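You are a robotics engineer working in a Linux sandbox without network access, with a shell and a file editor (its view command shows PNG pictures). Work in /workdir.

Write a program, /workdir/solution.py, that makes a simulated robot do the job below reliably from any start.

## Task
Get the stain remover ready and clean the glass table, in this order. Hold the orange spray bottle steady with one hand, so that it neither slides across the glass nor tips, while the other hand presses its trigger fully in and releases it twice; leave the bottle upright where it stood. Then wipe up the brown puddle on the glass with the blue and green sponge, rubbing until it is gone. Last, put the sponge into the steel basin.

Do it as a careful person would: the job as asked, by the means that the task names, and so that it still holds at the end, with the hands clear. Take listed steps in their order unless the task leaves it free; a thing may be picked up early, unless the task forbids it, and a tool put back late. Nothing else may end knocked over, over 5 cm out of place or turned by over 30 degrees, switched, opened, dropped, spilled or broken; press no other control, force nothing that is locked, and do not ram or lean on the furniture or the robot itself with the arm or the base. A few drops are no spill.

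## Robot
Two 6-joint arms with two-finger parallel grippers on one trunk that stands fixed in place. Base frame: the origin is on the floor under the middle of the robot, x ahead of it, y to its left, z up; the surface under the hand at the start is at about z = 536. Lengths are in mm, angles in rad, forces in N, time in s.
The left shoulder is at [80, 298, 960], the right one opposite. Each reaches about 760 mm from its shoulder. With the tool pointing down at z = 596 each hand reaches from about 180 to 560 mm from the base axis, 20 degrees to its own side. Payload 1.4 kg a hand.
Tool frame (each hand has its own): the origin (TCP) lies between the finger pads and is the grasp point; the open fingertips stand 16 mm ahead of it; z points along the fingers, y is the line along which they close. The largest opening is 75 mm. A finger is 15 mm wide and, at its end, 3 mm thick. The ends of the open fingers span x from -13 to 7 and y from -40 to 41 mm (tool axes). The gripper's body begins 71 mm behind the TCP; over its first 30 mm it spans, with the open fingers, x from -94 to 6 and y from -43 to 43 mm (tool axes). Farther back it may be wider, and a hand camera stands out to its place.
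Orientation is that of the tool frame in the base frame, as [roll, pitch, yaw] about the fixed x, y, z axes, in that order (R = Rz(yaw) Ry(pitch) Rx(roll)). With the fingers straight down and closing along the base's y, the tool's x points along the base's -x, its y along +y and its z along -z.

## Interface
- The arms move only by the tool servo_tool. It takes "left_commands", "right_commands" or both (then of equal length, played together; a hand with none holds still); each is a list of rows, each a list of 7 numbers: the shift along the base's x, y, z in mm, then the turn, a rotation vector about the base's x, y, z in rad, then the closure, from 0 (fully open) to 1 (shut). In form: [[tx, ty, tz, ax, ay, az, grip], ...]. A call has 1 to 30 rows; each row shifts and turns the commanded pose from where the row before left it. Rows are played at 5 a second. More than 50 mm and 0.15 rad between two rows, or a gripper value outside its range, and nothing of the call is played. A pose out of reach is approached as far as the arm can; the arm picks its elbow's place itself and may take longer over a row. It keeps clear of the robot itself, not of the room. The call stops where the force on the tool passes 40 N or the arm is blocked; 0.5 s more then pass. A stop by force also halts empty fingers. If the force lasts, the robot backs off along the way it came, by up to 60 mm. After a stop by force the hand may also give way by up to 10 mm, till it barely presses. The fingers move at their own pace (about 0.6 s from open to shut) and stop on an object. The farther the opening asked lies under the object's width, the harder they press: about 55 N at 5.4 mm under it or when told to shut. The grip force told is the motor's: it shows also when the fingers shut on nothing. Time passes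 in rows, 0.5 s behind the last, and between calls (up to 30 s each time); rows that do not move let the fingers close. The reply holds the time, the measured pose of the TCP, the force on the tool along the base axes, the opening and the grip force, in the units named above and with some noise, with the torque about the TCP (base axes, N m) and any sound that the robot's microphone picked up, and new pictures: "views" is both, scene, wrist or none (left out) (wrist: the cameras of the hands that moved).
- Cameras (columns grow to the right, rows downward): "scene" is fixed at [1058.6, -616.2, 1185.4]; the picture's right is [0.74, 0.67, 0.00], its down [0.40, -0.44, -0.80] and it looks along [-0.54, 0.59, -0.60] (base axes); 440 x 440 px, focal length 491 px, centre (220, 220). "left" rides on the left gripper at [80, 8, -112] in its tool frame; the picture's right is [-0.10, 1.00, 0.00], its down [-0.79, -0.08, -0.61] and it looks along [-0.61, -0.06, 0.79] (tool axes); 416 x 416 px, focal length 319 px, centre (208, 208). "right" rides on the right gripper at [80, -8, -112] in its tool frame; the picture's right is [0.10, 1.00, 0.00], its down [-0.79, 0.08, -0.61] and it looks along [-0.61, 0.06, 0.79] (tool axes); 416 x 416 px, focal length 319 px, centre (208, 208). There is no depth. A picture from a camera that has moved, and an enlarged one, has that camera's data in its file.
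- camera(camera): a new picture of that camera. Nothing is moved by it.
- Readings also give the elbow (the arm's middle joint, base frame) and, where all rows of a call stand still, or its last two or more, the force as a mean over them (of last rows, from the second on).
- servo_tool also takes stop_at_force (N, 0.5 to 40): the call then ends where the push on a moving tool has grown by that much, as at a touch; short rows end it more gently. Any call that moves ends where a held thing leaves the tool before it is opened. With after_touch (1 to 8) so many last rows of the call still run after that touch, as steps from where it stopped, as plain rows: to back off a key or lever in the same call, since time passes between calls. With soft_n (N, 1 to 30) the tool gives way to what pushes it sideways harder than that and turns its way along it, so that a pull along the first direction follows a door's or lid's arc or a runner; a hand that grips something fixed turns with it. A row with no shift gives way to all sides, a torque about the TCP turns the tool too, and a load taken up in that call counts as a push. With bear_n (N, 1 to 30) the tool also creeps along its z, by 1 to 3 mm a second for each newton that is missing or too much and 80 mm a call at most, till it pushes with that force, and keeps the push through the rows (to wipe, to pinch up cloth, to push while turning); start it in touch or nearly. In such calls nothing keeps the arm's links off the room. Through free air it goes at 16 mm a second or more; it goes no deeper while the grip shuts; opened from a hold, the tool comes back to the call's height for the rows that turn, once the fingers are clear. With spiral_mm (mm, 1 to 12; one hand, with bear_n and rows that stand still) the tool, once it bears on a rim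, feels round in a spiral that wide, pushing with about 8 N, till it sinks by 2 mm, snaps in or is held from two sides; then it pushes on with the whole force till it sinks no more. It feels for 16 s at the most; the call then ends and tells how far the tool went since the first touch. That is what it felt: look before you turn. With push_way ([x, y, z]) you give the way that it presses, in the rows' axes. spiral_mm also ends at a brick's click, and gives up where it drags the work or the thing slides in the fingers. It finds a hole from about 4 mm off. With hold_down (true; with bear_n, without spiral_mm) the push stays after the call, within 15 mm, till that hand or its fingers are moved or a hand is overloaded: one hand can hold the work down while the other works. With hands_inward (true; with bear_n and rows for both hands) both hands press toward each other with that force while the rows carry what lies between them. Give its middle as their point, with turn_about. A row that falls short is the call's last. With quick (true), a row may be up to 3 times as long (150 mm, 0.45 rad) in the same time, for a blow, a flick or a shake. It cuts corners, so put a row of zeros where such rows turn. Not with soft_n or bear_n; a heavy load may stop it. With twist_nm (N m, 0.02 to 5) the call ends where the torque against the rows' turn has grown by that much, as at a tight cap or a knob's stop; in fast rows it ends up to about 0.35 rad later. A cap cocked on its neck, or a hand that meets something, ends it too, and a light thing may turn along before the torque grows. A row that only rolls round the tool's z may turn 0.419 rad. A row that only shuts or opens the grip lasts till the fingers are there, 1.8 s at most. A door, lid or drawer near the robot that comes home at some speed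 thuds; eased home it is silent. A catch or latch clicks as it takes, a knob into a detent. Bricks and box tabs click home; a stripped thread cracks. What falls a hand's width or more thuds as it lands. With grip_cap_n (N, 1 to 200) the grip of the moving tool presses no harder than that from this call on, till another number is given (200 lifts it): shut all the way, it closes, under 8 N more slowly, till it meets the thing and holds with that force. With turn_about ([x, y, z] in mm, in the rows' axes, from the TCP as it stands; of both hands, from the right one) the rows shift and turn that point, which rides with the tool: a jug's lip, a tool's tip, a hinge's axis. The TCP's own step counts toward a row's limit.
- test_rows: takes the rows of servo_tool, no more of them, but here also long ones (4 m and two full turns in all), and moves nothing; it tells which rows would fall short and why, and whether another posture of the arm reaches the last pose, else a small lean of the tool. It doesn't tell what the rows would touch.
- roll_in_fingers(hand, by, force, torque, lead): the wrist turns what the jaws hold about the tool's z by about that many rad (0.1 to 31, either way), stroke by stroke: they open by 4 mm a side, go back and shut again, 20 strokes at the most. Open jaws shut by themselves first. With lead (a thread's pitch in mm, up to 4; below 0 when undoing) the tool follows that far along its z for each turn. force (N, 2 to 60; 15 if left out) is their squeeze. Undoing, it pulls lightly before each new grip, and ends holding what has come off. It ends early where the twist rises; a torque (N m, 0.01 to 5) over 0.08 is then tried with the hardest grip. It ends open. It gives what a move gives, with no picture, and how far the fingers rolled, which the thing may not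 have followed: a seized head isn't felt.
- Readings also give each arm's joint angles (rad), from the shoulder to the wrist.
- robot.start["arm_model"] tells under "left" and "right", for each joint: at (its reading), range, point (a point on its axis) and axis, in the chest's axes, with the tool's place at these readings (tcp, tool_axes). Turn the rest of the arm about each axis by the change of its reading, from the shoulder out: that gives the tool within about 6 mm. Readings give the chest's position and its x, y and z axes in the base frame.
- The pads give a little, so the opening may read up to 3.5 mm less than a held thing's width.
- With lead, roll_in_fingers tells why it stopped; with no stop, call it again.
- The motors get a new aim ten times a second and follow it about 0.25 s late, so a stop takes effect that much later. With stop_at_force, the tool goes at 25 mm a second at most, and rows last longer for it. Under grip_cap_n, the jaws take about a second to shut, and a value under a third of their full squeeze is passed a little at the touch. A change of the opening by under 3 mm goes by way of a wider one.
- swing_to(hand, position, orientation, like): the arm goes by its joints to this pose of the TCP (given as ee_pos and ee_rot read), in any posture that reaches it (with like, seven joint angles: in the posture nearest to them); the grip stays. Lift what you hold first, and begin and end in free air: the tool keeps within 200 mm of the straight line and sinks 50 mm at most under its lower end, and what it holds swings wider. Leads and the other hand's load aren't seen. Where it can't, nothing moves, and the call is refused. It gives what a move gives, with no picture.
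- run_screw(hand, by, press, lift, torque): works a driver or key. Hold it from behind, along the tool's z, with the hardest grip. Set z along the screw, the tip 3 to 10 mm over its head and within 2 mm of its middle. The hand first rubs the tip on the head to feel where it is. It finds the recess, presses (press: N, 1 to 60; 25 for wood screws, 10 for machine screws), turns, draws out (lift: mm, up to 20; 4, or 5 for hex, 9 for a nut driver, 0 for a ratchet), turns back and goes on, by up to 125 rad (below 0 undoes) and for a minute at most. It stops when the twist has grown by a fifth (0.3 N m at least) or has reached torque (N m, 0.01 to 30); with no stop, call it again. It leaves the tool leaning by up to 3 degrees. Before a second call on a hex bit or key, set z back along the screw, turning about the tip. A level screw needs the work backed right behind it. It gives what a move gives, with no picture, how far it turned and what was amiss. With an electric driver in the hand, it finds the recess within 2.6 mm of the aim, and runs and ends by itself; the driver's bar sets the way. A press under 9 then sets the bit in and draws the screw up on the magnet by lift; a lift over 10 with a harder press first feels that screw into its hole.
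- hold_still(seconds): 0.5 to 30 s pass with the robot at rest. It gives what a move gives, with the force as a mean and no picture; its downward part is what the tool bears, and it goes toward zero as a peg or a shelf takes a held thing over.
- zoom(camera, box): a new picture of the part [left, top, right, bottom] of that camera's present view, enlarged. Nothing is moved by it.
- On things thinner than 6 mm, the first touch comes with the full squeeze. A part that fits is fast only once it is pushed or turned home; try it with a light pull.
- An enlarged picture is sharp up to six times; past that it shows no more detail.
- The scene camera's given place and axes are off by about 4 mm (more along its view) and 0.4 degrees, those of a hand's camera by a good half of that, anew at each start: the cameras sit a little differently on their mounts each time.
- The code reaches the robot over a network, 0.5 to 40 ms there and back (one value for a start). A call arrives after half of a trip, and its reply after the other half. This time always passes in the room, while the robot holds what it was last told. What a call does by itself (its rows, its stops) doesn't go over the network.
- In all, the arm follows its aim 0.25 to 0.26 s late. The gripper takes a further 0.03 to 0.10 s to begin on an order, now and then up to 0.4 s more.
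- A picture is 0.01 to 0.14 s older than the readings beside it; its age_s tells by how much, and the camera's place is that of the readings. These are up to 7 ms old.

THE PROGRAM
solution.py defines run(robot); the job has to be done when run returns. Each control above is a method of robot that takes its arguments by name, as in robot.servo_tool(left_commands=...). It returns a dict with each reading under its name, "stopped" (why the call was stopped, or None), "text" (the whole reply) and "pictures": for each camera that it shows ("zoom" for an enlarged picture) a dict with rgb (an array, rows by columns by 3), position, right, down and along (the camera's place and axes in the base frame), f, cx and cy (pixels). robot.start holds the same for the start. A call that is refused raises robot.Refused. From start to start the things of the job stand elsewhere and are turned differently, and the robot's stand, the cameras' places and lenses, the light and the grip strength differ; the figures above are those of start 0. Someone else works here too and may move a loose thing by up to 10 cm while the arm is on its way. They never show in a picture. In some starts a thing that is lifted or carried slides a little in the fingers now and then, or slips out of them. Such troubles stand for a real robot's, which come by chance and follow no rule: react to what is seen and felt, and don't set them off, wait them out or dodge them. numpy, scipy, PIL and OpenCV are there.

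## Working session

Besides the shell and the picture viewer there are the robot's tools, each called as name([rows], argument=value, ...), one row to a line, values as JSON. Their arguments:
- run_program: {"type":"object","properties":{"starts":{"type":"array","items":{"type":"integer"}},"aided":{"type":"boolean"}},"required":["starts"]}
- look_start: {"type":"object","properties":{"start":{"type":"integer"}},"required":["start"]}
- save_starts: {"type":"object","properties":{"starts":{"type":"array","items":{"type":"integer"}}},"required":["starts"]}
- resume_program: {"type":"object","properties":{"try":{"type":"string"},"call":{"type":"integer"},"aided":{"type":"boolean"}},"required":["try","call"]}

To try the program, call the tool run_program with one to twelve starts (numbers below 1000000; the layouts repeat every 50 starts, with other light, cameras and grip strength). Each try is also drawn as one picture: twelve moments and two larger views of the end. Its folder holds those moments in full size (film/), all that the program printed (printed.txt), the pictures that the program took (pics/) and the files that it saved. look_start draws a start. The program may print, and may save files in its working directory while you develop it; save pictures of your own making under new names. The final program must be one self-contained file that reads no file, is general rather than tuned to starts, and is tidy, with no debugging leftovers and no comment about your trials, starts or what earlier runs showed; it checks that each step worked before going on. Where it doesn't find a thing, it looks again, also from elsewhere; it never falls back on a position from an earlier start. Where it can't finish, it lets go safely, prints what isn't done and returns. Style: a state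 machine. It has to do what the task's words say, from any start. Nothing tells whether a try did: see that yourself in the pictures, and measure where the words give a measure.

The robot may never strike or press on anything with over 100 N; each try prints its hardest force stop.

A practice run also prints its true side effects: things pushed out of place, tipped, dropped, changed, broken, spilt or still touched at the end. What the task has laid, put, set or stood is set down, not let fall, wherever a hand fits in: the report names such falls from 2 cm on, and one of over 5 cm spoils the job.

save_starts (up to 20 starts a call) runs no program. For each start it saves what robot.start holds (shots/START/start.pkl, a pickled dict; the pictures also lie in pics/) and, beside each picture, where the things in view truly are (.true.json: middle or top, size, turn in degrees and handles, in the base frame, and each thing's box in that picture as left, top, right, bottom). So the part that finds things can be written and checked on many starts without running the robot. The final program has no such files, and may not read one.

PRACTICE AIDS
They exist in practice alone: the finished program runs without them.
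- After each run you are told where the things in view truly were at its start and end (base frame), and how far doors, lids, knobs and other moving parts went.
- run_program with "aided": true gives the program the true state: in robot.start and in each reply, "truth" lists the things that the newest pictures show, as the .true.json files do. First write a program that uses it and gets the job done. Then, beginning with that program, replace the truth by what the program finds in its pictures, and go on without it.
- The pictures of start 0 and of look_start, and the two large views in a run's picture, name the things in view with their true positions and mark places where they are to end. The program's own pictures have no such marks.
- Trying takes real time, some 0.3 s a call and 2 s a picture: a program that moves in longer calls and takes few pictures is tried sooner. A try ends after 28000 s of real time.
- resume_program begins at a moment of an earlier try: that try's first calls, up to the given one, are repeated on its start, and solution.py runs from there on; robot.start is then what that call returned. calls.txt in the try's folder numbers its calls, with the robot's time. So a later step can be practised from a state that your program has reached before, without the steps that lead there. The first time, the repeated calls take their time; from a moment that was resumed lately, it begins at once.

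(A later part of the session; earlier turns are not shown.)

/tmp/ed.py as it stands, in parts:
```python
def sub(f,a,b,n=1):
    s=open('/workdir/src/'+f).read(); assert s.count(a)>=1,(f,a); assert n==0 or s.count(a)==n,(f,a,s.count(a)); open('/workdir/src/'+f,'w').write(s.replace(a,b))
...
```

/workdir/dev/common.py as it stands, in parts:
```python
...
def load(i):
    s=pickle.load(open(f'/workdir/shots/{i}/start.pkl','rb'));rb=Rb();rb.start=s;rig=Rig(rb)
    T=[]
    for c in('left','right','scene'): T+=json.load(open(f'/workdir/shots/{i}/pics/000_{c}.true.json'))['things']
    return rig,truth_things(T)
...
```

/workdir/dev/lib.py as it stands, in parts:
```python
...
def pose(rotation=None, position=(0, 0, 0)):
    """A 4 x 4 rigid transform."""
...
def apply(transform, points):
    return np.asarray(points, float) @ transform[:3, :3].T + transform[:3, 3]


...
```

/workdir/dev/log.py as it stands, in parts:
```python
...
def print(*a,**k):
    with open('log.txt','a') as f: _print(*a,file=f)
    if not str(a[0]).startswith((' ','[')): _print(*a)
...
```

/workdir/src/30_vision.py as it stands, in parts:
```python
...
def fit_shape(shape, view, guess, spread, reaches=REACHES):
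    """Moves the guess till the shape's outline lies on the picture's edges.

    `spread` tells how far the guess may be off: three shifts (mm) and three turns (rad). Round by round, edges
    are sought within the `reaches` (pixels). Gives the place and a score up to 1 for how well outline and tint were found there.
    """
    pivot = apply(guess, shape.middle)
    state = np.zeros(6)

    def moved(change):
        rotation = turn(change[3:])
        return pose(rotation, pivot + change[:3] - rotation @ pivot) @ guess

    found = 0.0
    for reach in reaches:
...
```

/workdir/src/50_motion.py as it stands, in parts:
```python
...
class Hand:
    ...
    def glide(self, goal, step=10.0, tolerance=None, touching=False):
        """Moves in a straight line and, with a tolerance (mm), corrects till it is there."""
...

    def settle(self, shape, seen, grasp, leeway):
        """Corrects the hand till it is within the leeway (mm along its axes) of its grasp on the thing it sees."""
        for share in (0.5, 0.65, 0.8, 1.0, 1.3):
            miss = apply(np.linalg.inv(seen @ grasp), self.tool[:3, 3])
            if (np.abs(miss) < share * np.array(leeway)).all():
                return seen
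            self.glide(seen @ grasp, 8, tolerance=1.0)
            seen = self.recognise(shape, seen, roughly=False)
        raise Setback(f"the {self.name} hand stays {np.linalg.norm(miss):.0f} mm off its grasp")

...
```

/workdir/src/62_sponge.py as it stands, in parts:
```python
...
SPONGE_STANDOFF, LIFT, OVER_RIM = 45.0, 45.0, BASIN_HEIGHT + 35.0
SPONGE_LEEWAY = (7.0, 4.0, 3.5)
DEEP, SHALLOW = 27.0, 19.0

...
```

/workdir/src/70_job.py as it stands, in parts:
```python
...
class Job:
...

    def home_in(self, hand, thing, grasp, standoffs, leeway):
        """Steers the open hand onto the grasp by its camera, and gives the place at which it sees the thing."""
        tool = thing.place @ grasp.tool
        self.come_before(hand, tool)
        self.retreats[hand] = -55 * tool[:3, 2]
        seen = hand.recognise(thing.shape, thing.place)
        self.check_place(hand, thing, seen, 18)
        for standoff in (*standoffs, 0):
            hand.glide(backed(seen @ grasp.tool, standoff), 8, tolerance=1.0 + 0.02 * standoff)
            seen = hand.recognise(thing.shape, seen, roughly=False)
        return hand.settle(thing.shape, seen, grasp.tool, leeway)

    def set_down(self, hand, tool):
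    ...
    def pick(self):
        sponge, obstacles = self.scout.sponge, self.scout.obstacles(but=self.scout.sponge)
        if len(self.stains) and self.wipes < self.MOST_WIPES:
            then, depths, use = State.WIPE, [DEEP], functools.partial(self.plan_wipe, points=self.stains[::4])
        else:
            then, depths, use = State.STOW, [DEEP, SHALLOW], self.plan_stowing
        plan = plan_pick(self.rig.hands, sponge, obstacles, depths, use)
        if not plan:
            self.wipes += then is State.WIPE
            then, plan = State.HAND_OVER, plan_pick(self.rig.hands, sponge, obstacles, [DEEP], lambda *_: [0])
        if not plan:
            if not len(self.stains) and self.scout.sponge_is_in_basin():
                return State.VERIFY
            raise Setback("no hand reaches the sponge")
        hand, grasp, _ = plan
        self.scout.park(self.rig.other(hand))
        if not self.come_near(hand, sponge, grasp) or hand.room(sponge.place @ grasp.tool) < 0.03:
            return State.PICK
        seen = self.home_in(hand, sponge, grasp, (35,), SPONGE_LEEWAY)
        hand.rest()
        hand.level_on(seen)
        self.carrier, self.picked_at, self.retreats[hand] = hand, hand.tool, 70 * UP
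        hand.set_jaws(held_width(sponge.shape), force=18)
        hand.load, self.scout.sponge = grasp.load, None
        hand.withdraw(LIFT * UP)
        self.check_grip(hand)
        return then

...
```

```bash
cd /workdir; cat src/60_grasps.py src/40_finding.py; cat dev/tlat.py
```

```text
# --------------------------------------------------------------------------- grasps on the bottle

HEAD_WIDTH = 24.0
TRIGGER_PIVOT, TRIGGER_TURN = np.array([34.5, 0, 203]), np.radians(20)
TRIGGER_FACE = np.array([(12.1 - drop / 6.5, y, -28.5 - drop) for drop in (0, 6.5, 13, 19.5) for y in (-6, 0, 6)])
HOLD_STANDOFF, PINCH_STANDOFF = 50.0, 45.0
HOLD_LEEWAY, PINCH_LEEWAY = (4.0, 2.0, 4.0), (2.6, 2.6, 2.6)
LEAST_MARGIN, AMPLE_MARGIN = 2.0, 7.5


@dataclass
class Grasp:
    """A tool pose in a thing's own frame, and how good it is (higher is better)."""

    tool: np.ndarray
    merit: float


@dataclass
class Pinch(Grasp):
    """A grasp round trigger and neck: its way toward the trigger, and its widths before and after the press."""

    across: np.ndarray
    released: float
    pressed: float


def head_holds():
    """Holds across the spray head, from above, behind or the front. From right above, the head hides the bottle."""
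    for degrees, flip, ahead in itertools.product(range(-90, 91, 10), (1, -1), (-22, -14, -6, 5, 17, 28, 37)):
        if flip * degrees <= 10:
            pitch = np.radians(degrees)
            z = np.sin(pitch) * X - np.cos(pitch) * UP
            x = flip * (np.cos(pitch) * X + np.sin(pitch) * UP)
            spot = np.array([ahead, 0, 209 + ahead / 8]) - 5 * z
            hidden = -55 < (spot + 80 * x - 140 * z)[0] < 65
            merit = -abs(flip * degrees + 15) / 50 - abs(ahead + degrees / 10) / 15 - 3 * hidden
            yield Grasp(pose(tool_axes(z, x), spot), merit)


def pad_margin(points):
    """How far these points (tool frame) lie inside the part of a finger's face that grips well."""
    x, z = points[..., 0], points[..., 2]
    return np.minimum(np.minimum(16 - z, 7 - x), (x + 5 + 0.7 * (16 - z)) / 1.3)


@functools.cache
def finger_face():
    """Points (tool frame) on the face and along the outer edges of the finger on the +y side, when it is shut."""
    def inner(z):
        return np.interp(z, (-40, -20, 16), (3, 2, 0))

    def outer(z):
        return np.interp(z, (-40, -20, 16), (17, 8, 3))

    face = [(x, inner(z), z) for z in range(16, -57, -6) for x in (*range(7, z - 21, -8), z - 21)]
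    return np.array(face + [(x, outer(z), z) for z in range(16, -39, -6) for x in (7, z - 21)])


@functools.cache
def bottle_walls():
    """The planes that bound shoulder, nozzle, head and tail, which a pinch must not touch."""
    body, nozzle, head, tail = (BOTTLE.solids[k] for k in (0, 4, -2, -1))
    return [np.unique(ConvexHull(solid).equations.round(2), axis=0)
            for solid in (body[body[:, 2] > 100], nozzle, head, tail)]


def pinch_axes(camera, slope, swing, roll):
    """The axes of a hand that comes from the bottle's left, and the way from its rear finger to its front one."""
    turned = Rotation.from_euler("yxz", [-roll, slope, -swing], degrees=True).as_matrix()
    return turned @ tool_axes(-Y, camera * UP), turned @ X


@functools.cache
def seat_pinch(camera, slope, swing, roll):
    """Where fingers that lie so cover trigger and neck and have the most room to the rest; None if there is little."""
    axes, across = pinch_axes(camera, slope, swing, roll)
    spots = np.array([height * UP - depth * axes[:, 2] for height in range(141, 169, 2) for depth in range(-10, 13, 2)])
    back = -across * (1, 1, 0) / np.hypot(*across[:2])
    neck = np.array([back * (16.4 if z > 161 else 13.5) + z * UP for z in range(142, 180, 4)])

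    def touch(points, way, middle=slice(None)):
        margins = pad_margin((points - spots[:, None]) @ axes)
        covered = margins >= np.minimum(-3, margins.max(1, keepdims=True))
        return margins[:, middle].max(1), np.where(covered, (points - spots[:, None]) @ way, -np.inf).max(1)

    def room(middle, opening):
        points = middle + np.vstack([finger_face() * (1, s, 1) + s * opening / 2 * Y for s in (-1, 1)]) @ axes.T
        return min((points @ wall[:, :3].T + wall[:, 3]).max(1).min() for wall in bottle_walls())

    ridge = TRIGGER_FACE[:, 1] == 0
    on_neck, rears = touch(neck, -across)
    on_trigger, fronts = touch(TRIGGER_PIVOT + TRIGGER_FACE, across, ridge)
    on_pressed, presseds = touch(TRIGGER_PIVOT + TRIGGER_FACE @ turn(TRIGGER_TURN * Y).T, across, ridge)
    covers = np.minimum(np.min([on_neck - 1, on_trigger, 0.8 * on_pressed], 0), AMPLE_MARGIN)
    best, pinch = LEAST_MARGIN, None
    for margin, spot, rear, front, pressed in zip(covers, spots, rears, fronts, presseds):
        for reach, opening in ((pressed, pressed + rear), (front, front + rear), (front, OPEN)):
            if margin > best:
                margin = min(margin, room(spot + (reach - rear) / 2 * across, opening))
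        if margin > best:
            merit = -45 / margin - abs(roll) / 12 - (swing / 15) ** 2 - abs(slope) / 30
            best, pinch = margin, Pinch(pose(axes, spot + (front - rear) / 2 * across), merit,
                                        across, front + rear, pressed + rear)
    return pinch


def trigger_pinches(hand, bottle):
    """Pinches from either side that the hand may reach, with one finger before the trigger and one behind the neck."""
    swings, rolls = range(-21, 36, 7), range(-20, 21, 10)
    camera_above = itertools.product([1], range(-16, 57, 8), swings, rolls)
    camera_below = itertools.product([-1], range(-16, 21, 4), swings, rolls)
    for lie, mirror in itertools.product([*camera_above, *camera_below], (np.eye(3), np.diag([1, -1, 1]))):
        axes = mirror @ pinch_axes(*lie)[0] @ mirror
        pinch = hand.room(bottle @ pose(axes, (14, 0, 157))) > -0.05 and seat_pinch(*lie)
        if pinch:
            yield replace(pinch, tool=pose(axes, mirror @ pinch.tool[:3, 3]), across=mirror @ pinch.across)


@dataclass
class Option:
    """A grasp that a hand can take: its score, and the balls over the arm as it truly lies and as it reads."""

    grasp: Grasp
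    score: float
    balls: np.ndarray
    read: np.ndarray


def reachable(hand, grasps, place, standoff, opening, obstacles, least_room=0.04, least_gap=12, ample_room=0.0):
    """The options among these grasps on a thing at this place, best first. With less than ample room, the arm sways."""
    options = []
    for grasp in grasps:
        tool = place @ grasp.tool
        room = hand.room(tool)
        if room > least_room and (outer_room := hand.room(backed(tool, standoff))) > -0.15:
            q = hand.arm.solve(tool)[0]
            balls = hand.arm.balls(q, opening)
            swept = np.vstack([balls[4:], balls[4:] - [*standoff * tool[:3, 2], 0]])
            gap = min(clearances(swept, obstacles).min(), gaps(balls[:4], obstacles).min())
            if gap > least_gap:
                crossing = max(0.0, q[0] - 0.8)
                repeats = sum(distance(tool, old) < 30 and angle(tool, old) < 0.25 for old in hand.tried)
                ease = 14 * min(room, 0.3) + 6 * min(outer_room, 0.05) - 30 / min(gap, 35)
                ease -= 80 * max(ample_room - room, 0)
                options.append(Option(grasp, grasp.merit + ease - 8 * crossing - 4 * repeats, balls,
                                      placed(hand.as_read(tool) @ np.linalg.inv(tool), balls)))
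    return sorted(options, key=lambda option: -option.score)


def viewpoints(hand, thing, tool):
    """Tool poses before this one from which the hand's camera sees the whole thing, and best at a slant."""
    centre = raised(thing.place, thing.shape.size[2] / 2)[:3, 3]
    asides = itertools.product((-1, 0, 1), (-1, 0, 1), (0, 1))
    for back, share, aside in itertools.product((170, 130, 100, 75, 50), (1, 0.7, 0.35, 0), asides):
        spot = hand.facing(shifted(backed(tool, back), 45 * np.array(aside)), centre, share)
        sight = centre - hand.eye_at(spot)[:3, 3]
        steep = np.hypot(*sight[:2]) < 0.35 * abs(sight[2])
        yield Grasp(spot, 4 * share - abs(back - 130) / 25 - 2.5 * np.linalg.norm(aside) - 4 * steep)


def pinches_beside(presser, bottle, obstacles):
    return reachable(presser, trigger_pinches(presser, bottle), bottle, PINCH_STANDOFF, OPEN, obstacles, 0.015, 5)


def teamed(hold, pinches):
    """The pinches that keep clear of the holding arm, each with the pair's score.

    The robot keeps its arms apart by their readings, so they need room as they read, too.
    """
    spaced = ((pinch, gaps(hold.balls, pinch.balls).min(), gaps(hold.read, pinch.read).min()) for pinch in pinches)
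    return [(pinch.grasp, hold.score + pinch.score - 45 / min(gap, 22) - max(0, 4 - read_gap) / 3)
            for pinch, gap, read_gap in spaced if gap > 4]


def plan_pumping(holder, presser, bottle, obstacles):
    """The ways in which these hands can share the work: (hold, pinch, score)."""
    holds = reachable(holder, head_holds(), bottle, HOLD_STANDOFF, HEAD_WIDTH, obstacles, 0.015)
    pinches = pinches_beside(presser, bottle, obstacles) if holds else []
    return [(hold, pinch, score) for hold in holds for pinch, score in teamed(hold, pinches)]
# --------------------------------------------------------------------------- finding things

AREA = np.array([[150.0, -560.0], [900.0, 600.0]])
WORK_AREA = np.array([(x, y, TABLE_Z + 20) for x in range(310, 800, 40) for y in range(-440, 441, 40)
                      if np.hypot(x, y) < 780])


def level_grid(height, step):
    """Points over the whole area, as rows along y and columns along x."""
    xs, ys = np.meshgrid(*(np.arange(low, high, step) for low, high in AREA.T))
    return np.dstack([xs, ys, np.full(xs.shape, height)])


def peaks(scores, points, count, apart):
    """The best points that lie at least so far apart, with their scores."""
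    scores, points = scores.ravel().copy(), points.reshape(-1, 3)
    for _ in range(count):
        best = scores.argmax()
        yield points[best], float(scores[best])
        scores[np.linalg.norm(points - points[best], axis=1) < apart] = -np.inf


def likely_spots(shape, view):
    """Places on the table where a patch of the shape's tint and size stands out."""
    grid = level_grid(TABLE_Z, 8.0)
    sideways = np.cross(grid - view.origin, UP)
    sideways /= np.linalg.norm(sideways, axis=2, keepdims=True) + 1e-9

    def tint(marks):
        points = np.stack([grid + side * sideways + height * UP for side, height in marks])
        return view.sample(view.tints[shape.tint] * view.seen, view.project(points)).mean(0)

    inside = [(side * near, height) for near, _, height in shape.girths for side in (-1, 0, 1)]
    outside = [(side * far, height) for _, far, height in shape.girths for side in (-1, 1)]
    return [spot for spot, score in peaks(tint(inside) - tint(outside), grid, 3, 70) if score > 0.25]


def fit_on_table(shape, view, spot):
    """The shape as it best stands near the spot, and how well it fits there."""
    def stood(place, yaw):
        return standing(*view.on_level(apply(place, shape.middle), TABLE_Z + shape.middle[2])[:2], yaw)

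    def rank(place, score):
        return score + 0.05 * parts_found(shape, view, place)

    reach = 35 * view.focal / view.depth(spot)
    guesses = [stood(slide_onto(shape, view, standing(*spot[:2], yaw), reach), yaw)
               for yaw in np.arange(0, shape.period, np.pi / 8)]
    guesses.sort(key=lambda guess: -rank(guess, cover(shape, view, guess)))
    spread = np.array([12, 12, 4, 0.005, 0.005, 0.3] if view.fixed else [12, 12, 11, 0.07, 0.07, 0.3])
    fits = [fit_shape(shape, view, guess, spread, (14, 10, 7, 5, 4, 3)) for guess in guesses[:len(guesses) // 3 + 1]]
    place, score = max(fits, key=lambda fit: rank(*fit))
    return Thing(shape, stood(place, heading(place)) if view.fixed else levelled(place, view.origin)), score


def find_rim(view):
    """The basin, and how well its rim shows. Edges that also run outside the rim count less: they are straight."""
    step = 2.0
    grid = level_grid(TABLE_Z + BASIN_HEIGHT, step)
    image = np.log(view.sample(view.colour.mean(2), view.project(grid)) + 12)
    seen = cv2.erode(view.shows(grid).astype(np.float32), disc(2))
    slope = (cv2.Sobel(image, cv2.CV_32F, 1, 0) + 1j * cv2.Sobel(image, cv2.CV_32F, 0, 1)) / 8
    edges = seen * slope ** 2 / (np.abs(slope) ** 2 + 0.02 ** 2)
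    span = np.arange(-156, 157, step)
    offsets = span[None, :] + 1j * span[:, None]

    def band(radius, width):
        weights = np.exp(-0.5 * ((np.abs(offsets) - radius) / width) ** 2)
        return weights / weights.sum()

    def summed(values, weights):
        return cv2.filter2D(values.astype(np.float32), -1, weights.astype(np.float32), borderType=cv2.BORDER_CONSTANT)

    rim = band(BASIN_RADIUS, 1.5)
    radial = (rim - 0.5 * band(BASIN_RADIUS + 17, 6)) * np.exp(2j * np.angle(offsets))
    scores = (summed(edges.real, radial.real) + summed(edges.imag, radial.imag)) / np.maximum(summed(seen, rim), 0.65)
    middle, score = next(peaks(scores, grid, 1, 0))
    return Thing(BASIN, standing(*middle[:2], 0)), score


def shows_sponge_in(basin, view):
    """Whether a good part of the sponge shows within the basin's rim."""
    inside = np.zeros(view.seen.shape, np.uint8)
    view.paint(inside, apply(basin.place, ring(BASIN_HEIGHT, BASIN_RADIUS - 12, BASIN_RADIUS - 12)), 1)
    pixel = view.depth(basin.place[:3, 3]) / view.focal
    return ((view.tints["blue-green"] > 0.8) * view.seen * inside).sum() * pixel ** 2 > 1200


class Stains:
    """A map of the table's level, put together from several views: what has been seen, and how brown it is."""

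    CELL, FAINT, STRONG = 2.0, 0.2, 0.36
    GRID = level_grid(TABLE_Z, CELL)

    def __init__(self):
        self.seen = np.zeros(self.GRID.shape[:2], bool)
        self.tone = np.zeros(self.seen.shape)

    def add(self, view):
        rays = self.GRID - view.origin
        seen = self.widened(view.shows(self.GRID) & (-rays[..., 2] > 0.4 * np.linalg.norm(rays, axis=2)), -2)
        red, _, blue = cv2.split(view.sample(view.colour, view.project(self.GRID)))
        tone = cv2.GaussianBlur(np.log((red + 8) / (blue + 8)), (0, 0), 0.7)
        glass = seen & (np.abs(tone) < 0.25)
        if glass.any():
            fresh = seen & ~self.widened(self.seen, -6)
            self.tone[fresh] = np.maximum(self.tone, tone - np.median(tone[glass]))[fresh]
            self.seen |= seen

    def widened(self, cells, by):
        change = cv2.dilate if by > 0 else cv2.erode
        return change(cells.astype(np.uint8), disc(abs(by) / self.CELL)) > 0

    def patches(self, cells, least_area):
        count, labels, stats, _ = cv2.connectedComponentsWithStats(cells.astype(np.uint8))
        return [labels == k for k in range(1, count) if stats[k, cv2.CC_STAT_AREA] * self.CELL ** 2 >= least_area]

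    def puddle(self):
        """The thickest compact brown patch with clean glass around it (or None), and whether it is a whole puddle."""
        def thickness(patch):
            return cv2.distanceTransform(patch.astype(np.uint8), cv2.DIST_L2, 3).max() * self.CELL

        def stands_alone(patch):
            around = self.tone[self.widened(patch, 24) & ~self.widened(patch, 8) & self.seen]
            return np.ptp(self.GRID[patch], axis=0).max() < 180 and (around > 0.15).sum() < 0.15 * around.size

        def is_whole(patch):
            return thickness(patch) > 25 and self.seen[self.widened(patch, 4) & ~patch].mean() > 0.85

        filled = self.widened(self.widened(self.tone > self.STRONG, 4), -4)
        patch = max(filter(stands_alone, self.patches(filled, 200)), key=thickness, default=None)
        return patch, patch is not None and is_whole(patch)

    def remains(self, region):
        """The points of the clearly brown patches that lie mostly in the region."""
        patches = [patch for patch in self.patches((self.tone > self.FAINT) & self.widened(region, 70), 8)
                   if region[patch].mean() > 0.6 and self.tone[patch].max() > self.STRONG]
        return self.GRID[np.any([np.zeros_like(region), *patches], axis=0)]


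from common import *
import glob,re
np.set_printoptions(precision=1)
out=[]
for d in sorted(glob.glob('/workdir/runs/0[67]*_start*')):
    S=sorted(glob.glob(d+'/see_*.pkl'))
    if not S: continue
    M={}
    for l in open(d+'/moves.txt'):
        m=re.match(r'(\d+) (\w+).* pos (\[.*?\]) rot (\[.*?\])',l);M[int(m[1])]=pose(Rotation.from_euler('xyz',eval(m[4])).as_matrix(),eval(m[3]))
    P=[(int(f[-7:-4]),pickle.load(open(f,'rb'))) for f in S]
    for (n,a),(m,b) in zip(P,P[1:]):
        if a['tint']=='orange' or b['tint']=='orange' or a['roughly'] or b['roughly']: continue
        za=(np.linalg.inv(a['fit'])@a['tool'])[2,3]
        if za<40: continue
        tw=a['tool'][:3,:3]@a['reported'][:3,:3].T;sh=a['tool'][:3,3]-a['reported'][:3,3]
        fit=b['fit'] if b['score']>.8 else a['fit']
        ys=[apply(np.linalg.inv(fit),apply(pose(tw@M[k][:3,:3],M[k][:3,3]+sh),(0,0,14)))[1] for k in range(n+1,m) if k in M]
        y0=apply(np.linalg.inv(fit),apply(a['tool'],(0,0,14)))[1]
        out.append((abs(ys[0]),np.abs(ys).max(),abs(y0),d[14:],n,np.array(ys),b['score']))
o=np.array([r[:3] for r in out]);print(len(o),np.percentile(o,[50,90,98,100],axis=0))
for r in sorted(out,key=lambda r:-r[1])[:12]: print(r[3:5],round(r[2],1),r[5],round(r[6],2))
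```

```bash
cd /workdir/dev; cat ../src/[0-9]* > lib.py; cat > tlat2.py <<'E'
from common import *
import glob,re
np.set_printoptions(precision=1,suppress=True)
out=[]
for d in sorted(glob.glob('/workdir/runs/0[67]*_start*')):
    S=sorted(glob.glob(d+'/see_*.pkl'))
    if not S: continue
    M={}
    for l in open(d+'/moves.txt'):
        m=re.match(r'(\d+) (\w+).* pos (\[.*?\]) rot (\[.*?\])',l);M[int(m[1])]=pose(Rotation.from_euler('xyz',eval(m[4])).as_matrix(),eval(m[3]))
    P=[(int(f[-7:-4]),pickle.load(open(f,'rb'))) for f in S]
    for (n,a),(m,b) in zip(P,P[1:]):
        if a['tint']=='orange' or b['tint']=='orange' or a['roughly'] or b['roughly']: continue
        za=(np.linalg.inv(a['fit'])@a['tool'])[2,3]
        if za<40: continue
        ks=[k for k in range(n+1,m) if k in M]
        e=apply(np.linalg.inv(M[ks[-1]]),M[ks[0]][:3,3])
        dfit=np.linalg.inv(b['tool'])[:3,:3]@(b['fit'][:3,3]-a['fit'][:3,3])
        out.append((*e,len(ks),*dfit))
o=np.array(out);print(len(o));print(np.percentile(np.abs(o),[50,75,90,98,100],axis=0));print(o.mean(0))
E
python3 tlat2.py; sed -n 1,205p ../src/20_arm.py
```

```text
95
[[ 0.4  0.2  0.3  2.   0.9  0.6  0.4]
 [ 1.6  1.   0.8  3.   1.2  1.   0.7]
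 [ 2.4  2.1  1.2  4.   1.7  1.5  1.1]
 [ 3.8  2.9  2.5  6.   2.7  2.4  3.3]
 [ 6.3  3.4  6.2  7.  15.4 36.1 19. ]]
[-0.3  0.1 -0.   2.2  0.6  0.5  0. ]
# --------------------------------------------------------------------------- arm model

JOINTS = [0, 1, 3, 4, 5, 6]
OPEN = 75.0


def hand_balls(opening, side):
    """Balls (x, y, z, radius) that cover a hand, in its tool frame; the first four are the fingertips."""
    finger = [(1, 2, 10, 7), (-4, 3, -4, 11), (-4, 6, -26, 12), (-26, 6, -28, 12),
              (-8, 14, -55, 17), (-42, 14, -56, 17), (-78, 14, -62, 17)]
    balls = [(x, s * (opening / 2 + y), z, r) for x, y, z, r in finger for s in (-1, 1)]
    balls += [(x, y, -82, 20) for x in (-12, -44, -76) for y in (-25, 25)]
    balls += [(-44, 0, -115, 32), (-82, 0, -104, 18), (-44, 0, -160, 35),
              (15, 0, -128, 10), (48, 4 * side, -127, 12), (85, 8 * side, -126, 19)]
    return np.array(balls, float)


class Arm:
    """Closed-form kinematics of one arm: base yaw, three pitch joints, wrist yaw and roll."""

    UPPER, FORE, FORE_BEND = 264.0, 252.2, np.arctan2(60, 245)
    SHOULDER, LINK, WRIST = 20.0, 74.0, np.array([-44.0, 0.0, -166.3])
    STEADY_SPAN = UPPER + FORE - 3
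    STIFFNESS = np.array([80, 80, 80, 10, 10, 10]) * 1000.0
    HOUSING = np.array([(-70, 0, 0, 35), (-66, 0, -18, 33), (-35, 0, -4, 39), (0, 0, -36, 36)], float)

    def __init__(self, start, name):
        model = start["arm_model"][name]
        self.side = 1 if name == "left" else -1
        self.low, self.high = np.array(model["range"])[JOINTS].T
        self.root = np.array(start["chest position"]) + [*model["point"][0][:2], 0.0]

    def solve(self, tool):
        """The joint angles for a tool pose, and the room (rad) left to the limits and to a stretched, unsteady arm."""
        x, z = tool[:3, 0], tool[:3, 2]
        wrist = apply(tool, self.WRIST) - self.root
        azimuth = np.arctan2(wrist[1], wrist[0])
        out = np.array([np.cos(azimuth), np.sin(azimuth), 0.0])
        pitch = np.arctan2(-z[2], z @ out)
        yaw = np.arcsin(np.clip(z[1] * out[0] - z[0] * out[1], -1, 1))
        reach = np.hypot(wrist[0], wrist[1]) - self.SHOULDER - self.LINK * np.cos(pitch)
        rise = wrist[2] + self.LINK * np.sin(pitch)
        span = np.hypot(reach, rise)
        a, b = self.UPPER, self.FORE
        shoulder = np.pi / 2 - np.arctan2(rise, reach) - np.arccos(
            np.clip((a * a + span * span - b * b) / (2 * a * span), -1, 1))
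        elbow = self.FORE_BEND + np.arccos(np.clip((span * span - a * a - b * b) / (2 * a * b), -1, 1))
        under = -np.sin(pitch) * out - np.cos(pitch) * UP
        roll = np.arctan2(np.cross(under, x) @ z, under @ x)
        q = np.array([-self.side * azimuth, shoulder, elbow, pitch - shoulder - elbow + np.pi / 2,
                      np.pi / 2 + self.side * yaw, -self.side * roll])
        room = min((q - self.low).min(), (self.high - q).min(), (self.STEADY_SPAN - span) / 100, 1.45 - abs(yaw))
        return q, room

    def nearest(self, tool):
        """The joint angles for a tool pose, which may lean a little at the edge of the reach; else None."""
        q, room = self.solve(tool)
        if room > 0.04:
            return q

        def misfit(trial):
            reached = self.tool(trial)
            return np.concatenate([reached[:3, 3] - tool[:3, 3], 40 * turn_between(reached, tool)])

        low, high = self.low + 0.04, self.high - 0.04
        low[2] = self.FORE_BEND + 0.3
        fit = least_squares(misfit, np.clip(q, low, high), bounds=(low, high))
        return fit.x if np.linalg.norm(fit.fun) < 10 else None

    def chain(self, q):
        """The tool pose, the pose of the wrist's housing, and shoulder, elbow, forearm corner and bend as points."""
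        azimuth = -self.side * q[0]
        out = np.array([np.cos(azimuth), np.sin(azimuth), 0.0])
        left = np.array([-out[1], out[0], 0.0])

        def along(pitch):
            return np.cos(pitch) * out - np.sin(pitch) * UP

        fore = q[1] + q[2] - np.pi / 2
        pitch, yaw, roll = fore + q[3], self.side * (q[4] - np.pi / 2), -self.side * q[5]
        shoulder = self.root + self.SHOULDER * out
        elbow = shoulder + self.UPPER * along(q[1] - np.pi / 2)
        bend = elbow + self.FORE * along(fore - self.FORE_BEND)
        wrist = bend + self.LINK * along(pitch)
        z, under = np.cos(yaw) * along(pitch) + np.sin(yaw) * left, along(pitch + np.pi / 2)
        axes = tool_axes(z, np.cos(roll) * under + np.sin(roll) * np.cross(z, under))
        housing, corner = pose(tool_axes(along(pitch), under), wrist), bend - 200 * along(fore)
        return pose(axes, wrist - axes @ self.WRIST), housing, (shoulder, elbow, corner, bend)

    def tool(self, q):
        return self.chain(q)[0]

    def slack(self, q):
        """How far (rad) friction lets each joint trail its aim; at the shoulder that grows with the reach."""
        reach = np.linalg.norm((apply(self.tool(q), self.WRIST) - self.root)[:2])
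        return np.array([3.0, 3.6 + 0.0225 * reach, 6.5, 3.3, 3.0, 5.0]) / 1000

    def bearing(self, q, point, force):
        """The aims with which the soft joints, held at these angles, push straight down over the point."""
        local, step = apply(np.linalg.inv(self.tool(q)), point), 1e-4
        levers = np.array([apply(self.tool(q + step * joint), local)[2] - point[2] for joint in np.eye(6)]) / step
        return np.clip(q - force * levers / self.STIFFNESS, self.low, self.high)

    def inward(self, place):
        """The level direction from this place toward the shoulder."""
        way = (self.root - place[:3, 3]) * [1, 1, 0]
        return way / np.linalg.norm(way)

    def balls(self, q, opening=OPEN, load=None):
        """Balls that cover the hand, what it holds (given in the tool frame) and the links."""
        tool, housing, (shoulder, elbow, corner, bend) = self.chain(q)
        hand = hand_balls(opening, self.side)
        if load is not None:
            hand = np.vstack([hand, load])
        links = [(*bend, 46), (*elbow, 52)]
        links += [(*(bend + s * (corner - bend)), 40) for s in (0.25, 0.5, 0.75, 1.0)]
        links += [(*(elbow + s * (shoulder - elbow)), 48) for s in (0.25, 0.5)]
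        return np.vstack([placed(tool, hand), placed(housing, self.HOUSING), links])


def placed(transform, balls):
    return np.column_stack([apply(transform, balls[:, :3]), balls[:, 3]])


def gaps(balls, obstacles):
    """How far each obstacle ball is from the nearest of these balls."""
    return (cdist(balls[:, :3], obstacles[:, :3]) - balls[:, None, 3]).min(0) - obstacles[:, 3]


def clearances(balls, obstacles):
    """The room to each obstacle ball, and then to the table, its sides and the robot's chest and column."""
    centres, radii = balls[:, :3], balls[:, 3]
    table = centres[:, 2] - TABLE_Z
    sides = 560 - np.abs(centres[:, 1])
    chest = np.linalg.norm(np.maximum(np.abs(centres - (20, 0, 838)) - (150, 430, 38), 0), axis=1)
    column = np.hypot(centres[:, 0], centres[:, 1]) - 85
    return np.concatenate([gaps(balls, obstacles), [(room - radii).min() for room in (table, sides, chest, column)]])


def unblocked(eye, points, balls):
    """Which points show from the eye past these balls."""
    rays, centres = points - eye, balls[:, :3] - eye
    outside = np.linalg.norm(centres, axis=1) > balls[:, 3] + 5
    shares = np.clip(rays @ centres.T / (rays ** 2).sum(1)[:, None], 0, 1)
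    misses = np.linalg.norm(shares[..., None] * rays[:, None] - centres, axis=2)
    return ~((misses < balls[:, 3]) & outside).any(1)


def plan_routes(arm, begin, end, clearance, margin=25.0):
    """Routes from begin to end, each as joint angles in small steps, along which `clearance(q)` keeps the margin.

    An obstacle that is nearer than the margin to an end of the route may be that near close to this end.
    """
    def leg(first, second):
        steps = int(np.abs(second - first).max() / 0.04) + 1
        return [first + (second - first) * k / steps for k in range(1, steps + 1)]

    ends = [(arm.tool(q), clearance(q)) for q in (begin, end)]

    def is_clear(q):
        tool = arm.tool(q)
        needed = np.min([room - 2 + 0.15 * distance(tool, at) for at, room in ends], axis=0)
        return (clearance(q) >= np.minimum(needed, margin)).all()

    def near(tool, height, inwards):
        for inward in inwards:
            q, room = arm.solve(shifted(tool, height * UP + inward * arm.inward(tool)))
            if room > 0.05:
                return [q]
        return []

    def over(*heights):
        return [q for (at, _), height in zip(ends, heights) if height for q in near(at, height, (0, 40, 80))]

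    def grow(tree, target):
        """Extends the nearest branch toward the target as far as that is clear, and gives the branch."""
        branch = min(tree, key=lambda stops: np.linalg.norm(stops[-1] - target))
        steps = list(itertools.takewhile(is_clear, leg(branch[-1], target)))
        tree += [[*branch, q] for q in steps[::-4]]
        return [*branch, *steps[-1:]]

    def shortened(stops):
        """The fewest of these stops, without the first and the last, that keep the route clear."""
        reach = next(k for k in range(len(stops) - 1, 0, -1) if k == 1 or all(map(is_clear, leg(stops[0], stops[k]))))
        return [] if reach == len(stops) - 1 else [stops[reach], *shortened(stops[reach:])]

    def detours():
        yield from (over(*heights) for heights in ((0, 0), (0, 60), (60, 0), (60, 60)))
        for inward, height, shares in itertools.product((50, -50, 100, -100, 150, 200, 250), (0, 50),
                                                        ([0.5], [0.25, 0.75], [0.1, 0.5, 0.9])):
            yield [q for s in shares for q in near(arm.tool(begin + s * (end - begin)), height, [inward])]
        yield from (over(*heights) for heights in ((0, 130), (130, 0), (130, 130), (220, 220), (300, 300)))
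        chance, trees = np.random.default_rng(0), ([[begin]], [[end]])
        for attempt in range(1500):
            target = begin + chance.uniform(-0.1, 1.1) * (end - begin) + chance.normal(0, 0.2 + attempt % 500 / 1200, 6)
            if arm.solve(arm.tool(target))[1] > 0.1 and (np.clip(target, arm.low, arm.high) == target).all():
                first = grow(trees[attempt % 2], target)
                second = grow(trees[1 - attempt % 2], first[-1])
                if np.allclose(first[-1], second[-1]):
                    yield shortened(second + first[-2::-1] if attempt % 2 else first + second[-2::-1])

    for stops in detours():
        path = [q for a, b in itertools.pairwise([begin, *stops, end]) for q in leg(a, b)]
        if all(map(is_clear, [*stops, *path[::2], *path[1::2]])):
            yield path
```

```bash
cd /workdir; cat /tmp/ed.py; PYTHONPATH=/tmp python3 - <<'E'
from ed import sub
sub('src/30_vision.py','''    `spread` tells how far the guess may be off: three shifts (mm) and three turns (rad). Round by round, edges
    are sought within the `reaches` (pixels). Gives the place and a score up to 1 for how well outline and tint were found there.
''','''    `spread` tells how far the guess may be off: three shifts (mm) and three turns (rad). Round by round, edges
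    are sought within the `reaches` (pixels). Gives the place, and a score up to 1 for how well outline and tint
    were found there.
''')
sub('src/50_motion.py','''    def settle(self, shape, seen, grasp, leeway):
        """Corrects the hand till it is within the leeway (mm along its axes) of its grasp on the thing it sees."""
        for share in (0.5, 0.65, 0.8, 1.0, 1.3):
''','''    def settle(self, shape, seen, grasp, leeway, tolerance=1.0):
        """Moves the hand till it is within the leeway (mm along its axes) of its grasp on the thing it sees."""
        for share in (0.5, 0.5, 0.65, 0.8, 1.0, 1.3):
''')
sub('src/50_motion.py','''            self.glide(seen @ grasp, 8, tolerance=1.0)
''','''            self.glide(seen @ grasp, 8, tolerance)
''')
sub('src/70_job.py','''    def home_in(self, hand, thing, grasp, standoffs, leeway):''','''    def home_in(self, hand, thing, grasp, standoffs, leeway, tolerance=1.0):''')
sub('src/70_job.py','''        for standoff in (*standoffs, 0):
''','''        for standoff in standoffs:
''')
sub('src/70_job.py','''        return hand.settle(thing.shape, seen, grasp.tool, leeway)
''','''        return hand.settle(thing.shape, seen, grasp.tool, leeway, tolerance)
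''')
sub('src/70_job.py','''(35,), SPONGE_LEEWAY)''','''(35,), SPONGE_LEEWAY, SPONGE_TOLERANCE)''')
sub('src/62_sponge.py','''SPONGE_LEEWAY = (7.0, 4.0, 3.5)
''','''SPONGE_LEEWAY, SPONGE_TOLERANCE = (9.0, 6.0, 4.0), 3.5
''')
E
awk 'length>120' src/*; ./build.sh src/[0-9]* dev/log.py
```

```text
def sub(f,a,b,n=1):
    s=open('/workdir/src/'+f).read(); assert s.count(a)>=1,(f,a); assert n==0 or s.count(a)==n,(f,a,s.count(a)); open('/workdir/src/'+f,'w').write(s.replace(a,b))
def between(f,a,b,new):
    s=open('/workdir/src/'+f).read(); i=s.index(a); j=s.index(b,i); open('/workdir/src/'+f,'w').write(s[:i]+new+s[j:])
    are sought within the `reaches` (pixels). Gives the place and a score up to 1 for how well outline and tint were found there.
Traceback (most recent call last):
  File "<stdin>", line 2, in <module>
  File "/tmp/ed.py", line 2, in sub
    s=open('/workdir/src/'+f).read(); assert s.count(a)>=1,(f,a); assert n==0 or s.count(a)==n,(f,a,s.count(a)); open('/workdir/src/'+f,'w').write(s.replace(a,b))
      ~~~~^^^^^^^^^^^^^^^^^^^
FileNotFoundError: [Errno 2] No such file or directory: '/workdir/src/src/30_vision.py'
```

run_program(starts=[525,527,524,521,506,550,11,625,575,577])

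```text
start 525: the program ran to its end; ended at 256 s after 164 calls; force stops 0; side effects: none; picture: runs/075_start525/film.png
truly, at the start (base frame, mm): small spray bottle middle [640.0, 29.0, 648.0], turned 131.0 degrees; small spray bottle trigger middle [660.0, 6.0, 716.0], turned to -0.0 degrees (shut 0.0, open 20.0); sponge middle [572.0, 240.0, 552.0]; steel basin middle [526.0, -212.0, 575.0], turned 99.0 degrees
truly, at the end (base frame, mm): small spray bottle middle [639.0, 29.0, 648.0], turned 129.0 degrees; small spray bottle trigger middle [659.0, 5.0, 716.0], turned to -0.0 degrees (shut 0.0, open 20.0); sponge middle [533.0, -216.0, 556.0]; steel basin middle [526.0, -212.0, 575.0], turned 99.0 degrees
truly, parts that move: small spray bottle trigger turns from 0 (shut) to 20 (open) degrees: -0 at the start, -0 to 20 on the way, -0 at the end
The job is done.

start 527: the program ran to its end; ended at 190 s after 149 calls; force stops 0; side effects: spray is still touched; sponge was laid on the spill, not wiped over it; picture: runs/075_start527/film.png
truly, at the start (base frame, mm): small spray bottle middle [403.0, -105.0, 648.0], turned 112.0 degrees; small spray bottle trigger middle [414.0, -133.0, 716.0], turned to -0.0 degrees (shut 0.0, open 20.0); sponge middle [481.0, 198.0, 552.0]; steel basin middle [587.0, -387.0, 575.0], turned -136.0 degrees
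truly, at the end (base frame, mm): small spray bottle middle [373.0, -116.0, 650.0], turned 119.0 degrees; sponge middle [481.0, 198.0, 552.0]; steel basin middle [587.0, -387.0, 575.0], turned -136.0 degrees
truly, parts that move: small spray bottle trigger turns from 0 (shut) to 20 (open) degrees: -0 at the start, -0 to -0 on the way, -0 at the end
Setback while reaching for the trigger: the right hand stays 6 mm off its grasp
Setback while finding the things: the right arm has no free route
Setback while finding the things: the right arm has no free route
Setback while finding the things: the right arm has no free route
Setback while finding the things: the right arm has no free route
Setback while finding the things: the right arm has no free route
Not done: the trigger is not pressed twice; the puddle is not gone; the sponge is not in the basin.

start 524: the program ran to its end; ended at 284 s after 213 calls; force stops 0; side effects: none; picture: runs/075_start524/film.png
truly, at the start (base frame, mm): small spray bottle middle [449.0, -118.0, 648.0], turned -81.0 degrees; small spray bottle trigger middle [444.0, -88.0, 716.0], turned to -0.0 degrees (shut 0.0, open 20.0); sponge middle [540.0, 151.0, 552.0]; steel basin middle [659.0, -270.0, 575.0], turned -125.0 degrees
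truly, at the end (base frame, mm): small spray bottle middle [448.0, -119.0, 648.0], turned -81.0 degrees; small spray bottle trigger middle [443.0, -89.0, 716.0], turned to -0.0 degrees (shut 0.0, open 20.0); sponge middle [666.0, -275.0, 556.0]; steel basin middle [659.0, -270.0, 575.0], turned -125.0 degrees
truly, parts that move: small spray bottle trigger turns from 0 (shut) to 20 (open) degrees: -0 at the start, -0 to 20 on the way, -0 at the end
Setback while reaching for the trigger: the left arm has no free route
The job is done.

start 521: the program ran to its end; ended at 226 s after 159 calls; force stops 0; side effects: none; picture: runs/075_start521/film.png
truly, at the start (base frame, mm): small spray bottle middle [410.0, -121.0, 648.0], turned 152.0 degrees; small spray bottle trigger middle [437.0, -135.0, 716.0], turned to -0.0 degrees (shut 0.0, open 20.0); sponge middle [626.0, 228.0, 552.0]; steel basin middle [676.0, -208.0, 575.0], turned 2.0 degrees
truly, at the end (base frame, mm): small spray bottle middle [410.0, -118.0, 648.0], turned 153.0 degrees; small spray bottle trigger middle [437.0, -132.0, 716.0], turned to -0.0 degrees (shut 0.0, open 20.0); sponge middle [653.0, -219.0, 556.0]; steel basin middle [676.0, -208.0, 575.0], turned 2.0 degrees
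truly, parts that move: small spray bottle trigger turns from 0 (shut) to 20 (open) degrees: -0 at the start, -0 to 20 on the way, -0 at the end
The job is done.

start 506: the program ran to its end; ended at 235 s after 165 calls; force stops 0; side effects: none; picture: runs/075_start506/film.png
truly, at the start (base frame, mm): small spray bottle middle [565.0, -3.0, 648.0], turned 93.0 degrees; small spray bottle trigger middle [566.0, -33.0, 716.0], turned to -0.0 degrees (shut 0.0, open 20.0); sponge middle [568.0, 272.0, 552.0]; steel basin middle [740.0, -244.0, 575.0], turned -120.0 degrees
truly, at the end (base frame, mm): small spray bottle middle [564.0, -2.0, 648.0], turned 93.0 degrees; small spray bottle trigger middle [566.0, -32.0, 716.0], turned to -0.0 degrees (shut 0.0, open 20.0); sponge middle [738.0, -241.0, 556.0]; steel basin middle [740.0, -244.0, 575.0], turned -120.0 degrees
truly, parts that move: small spray bottle trigger turns from 0 (shut) to 20 (open) degrees: -0 at the start, -0 to 20 on the way, -0 at the end
The job is done.

start 550: the program ran to its end; ended at 221 s after 157 calls; force stops 0; side effects: none; picture: runs/075_start550/film.png
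truly, at the start (base frame, mm): small spray bottle middle [575.0, 165.0, 648.0], turned -177.0 degrees; small spray bottle trigger middle [605.0, 167.0, 716.0], turned to -0.0 degrees (shut 0.0, open 20.0); sponge middle [509.0, 298.0, 552.0]; steel basin middle [723.0, -215.0, 575.0], turned 119.0 degrees
truly, at the end (base frame, mm): small spray bottle middle [574.0, 167.0, 648.0], turned -176.0 degrees; small spray bottle trigger middle [605.0, 169.0, 716.0], turned to -0.0 degrees (shut 0.0, open 20.0); sponge middle [699.0, -214.0, 556.0]; steel basin middle [723.0, -215.0, 575.0], turned 119.0 degrees
truly, parts that move: small spray bottle trigger turns from 0 (shut) to 20 (open) degrees: -0 at the start, -0 to 20 on the way, -0 at the end
The job is done.

start 11: the program ran to its end; ended at 275 s after 165 calls; force stops 0; side effects: none; picture: runs/075_start11/film.png
truly, at the start (base frame, mm): small spray bottle middle [489.0, 36.0, 648.0], turned -26.0 degrees; small spray bottle trigger middle [462.0, 49.0, 716.0], turned to -0.0 degrees (shut 0.0, open 20.0); sponge middle [404.0, 296.0, 552.0]; steel basin middle [525.0, -327.0, 575.0], turned -136.0 degrees
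truly, at the end (base frame, mm): small spray bottle middle [487.0, 33.0, 648.0], turned -27.0 degrees; small spray bottle trigger middle [460.0, 47.0, 716.0], turned to -0.0 degrees (shut 0.0, open 20.0); sponge middle [520.0, -311.0, 556.0]; steel basin middle [525.0, -327.0, 575.0], turned -136.0 degrees
truly, parts that move: small spray bottle trigger turns from 0 (shut) to 20 (open) degrees: -0 at the start, -0 to 20 on the way, -0 at the end
The job is done.

start 625: the program ran to its end; ended at 258 s after 160 calls; force stops 0; side effects: none; picture: runs/075_start625/film.png
truly, at the start (base frame, mm): small spray bottle middle [641.0, 29.0, 648.0], turned 131.0 degrees; small spray bottle trigger middle [660.0, 6.0, 716.0], turned to -0.0 degrees (shut 0.0, open 20.0); sponge middle [572.0, 240.0, 552.0]; steel basin middle [526.0, -212.0, 575.0], turned 99.0 degrees
truly, at the end (base frame, mm): small spray bottle middle [639.0, 29.0, 648.0], turned 130.0 degrees; small spray bottle trigger middle [659.0, 5.0, 716.0], turned to -0.0 degrees (shut 0.0, open 20.0); sponge middle [529.0, -213.0, 556.0]; steel basin middle [526.0, -212.0, 575.0], turned 99.0 degrees
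truly, parts that move: small spray bottle trigger turns from 0 (shut) to 20 (open) degrees: -0 at the start, -0 to 20 on the way, -0 at the end
The job is done.

start 575: the program ran to its end; ended at 254 s after 150 calls; force stops 0; side effects: none; picture: runs/075_start575/film.png
truly, at the start (base frame, mm): small spray bottle middle [641.0, 29.0, 648.0], turned 131.0 degrees; small spray bottle trigger middle [660.0, 6.0, 716.0], turned to -0.0 degrees (shut 0.0, open 20.0); sponge middle [572.0, 240.0, 552.0]; steel basin middle [526.0, -212.0, 575.0], turned 99.0 degrees
truly, at the end (base frame, mm): small spray bottle middle [639.0, 27.0, 648.0], turned 128.0 degrees; small spray bottle trigger middle [658.0, 3.0, 716.0], turned to -0.0 degrees (shut 0.0, open 20.0); sponge middle [530.0, -221.0, 556.0]; steel basin middle [526.0, -212.0, 575.0], turned 99.0 degrees
truly, parts that move: small spray bottle trigger turns from 0 (shut) to 20 (open) degrees: -0 at the start, -0 to 20 on the way, -0 at the end
The job is done.

start 577: the program ran to its end; ended at 254 s after 154 calls; force stops 0; side effects: none; picture: runs/075_start577/film.png
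truly, at the start (base frame, mm): small spray bottle middle [403.0, -105.0, 648.0], turned 112.0 degrees; small spray bottle trigger middle [414.0, -133.0, 716.0], turned to -0.0 degrees (shut 0.0, open 20.0); sponge middle [481.0, 198.0, 552.0]; steel basin middle [587.0, -387.0, 575.0], turned -136.0 degrees
truly, at the end (base frame, mm): small spray bottle middle [401.0, -104.0, 648.0], turned 111.0 degrees; small spray bottle trigger middle [412.0, -133.0, 716.0], turned to -0.0 degrees (shut 0.0, open 20.0); sponge middle [575.0, -368.0, 556.0]; steel basin middle [587.0, -387.0, 575.0], turned -136.0 degrees
truly, parts that move: small spray bottle trigger turns from 0 (shut) to 20 (open) degrees: -0 at the start, -0 to 20 on the way, -0 at the end
The job is done.
```

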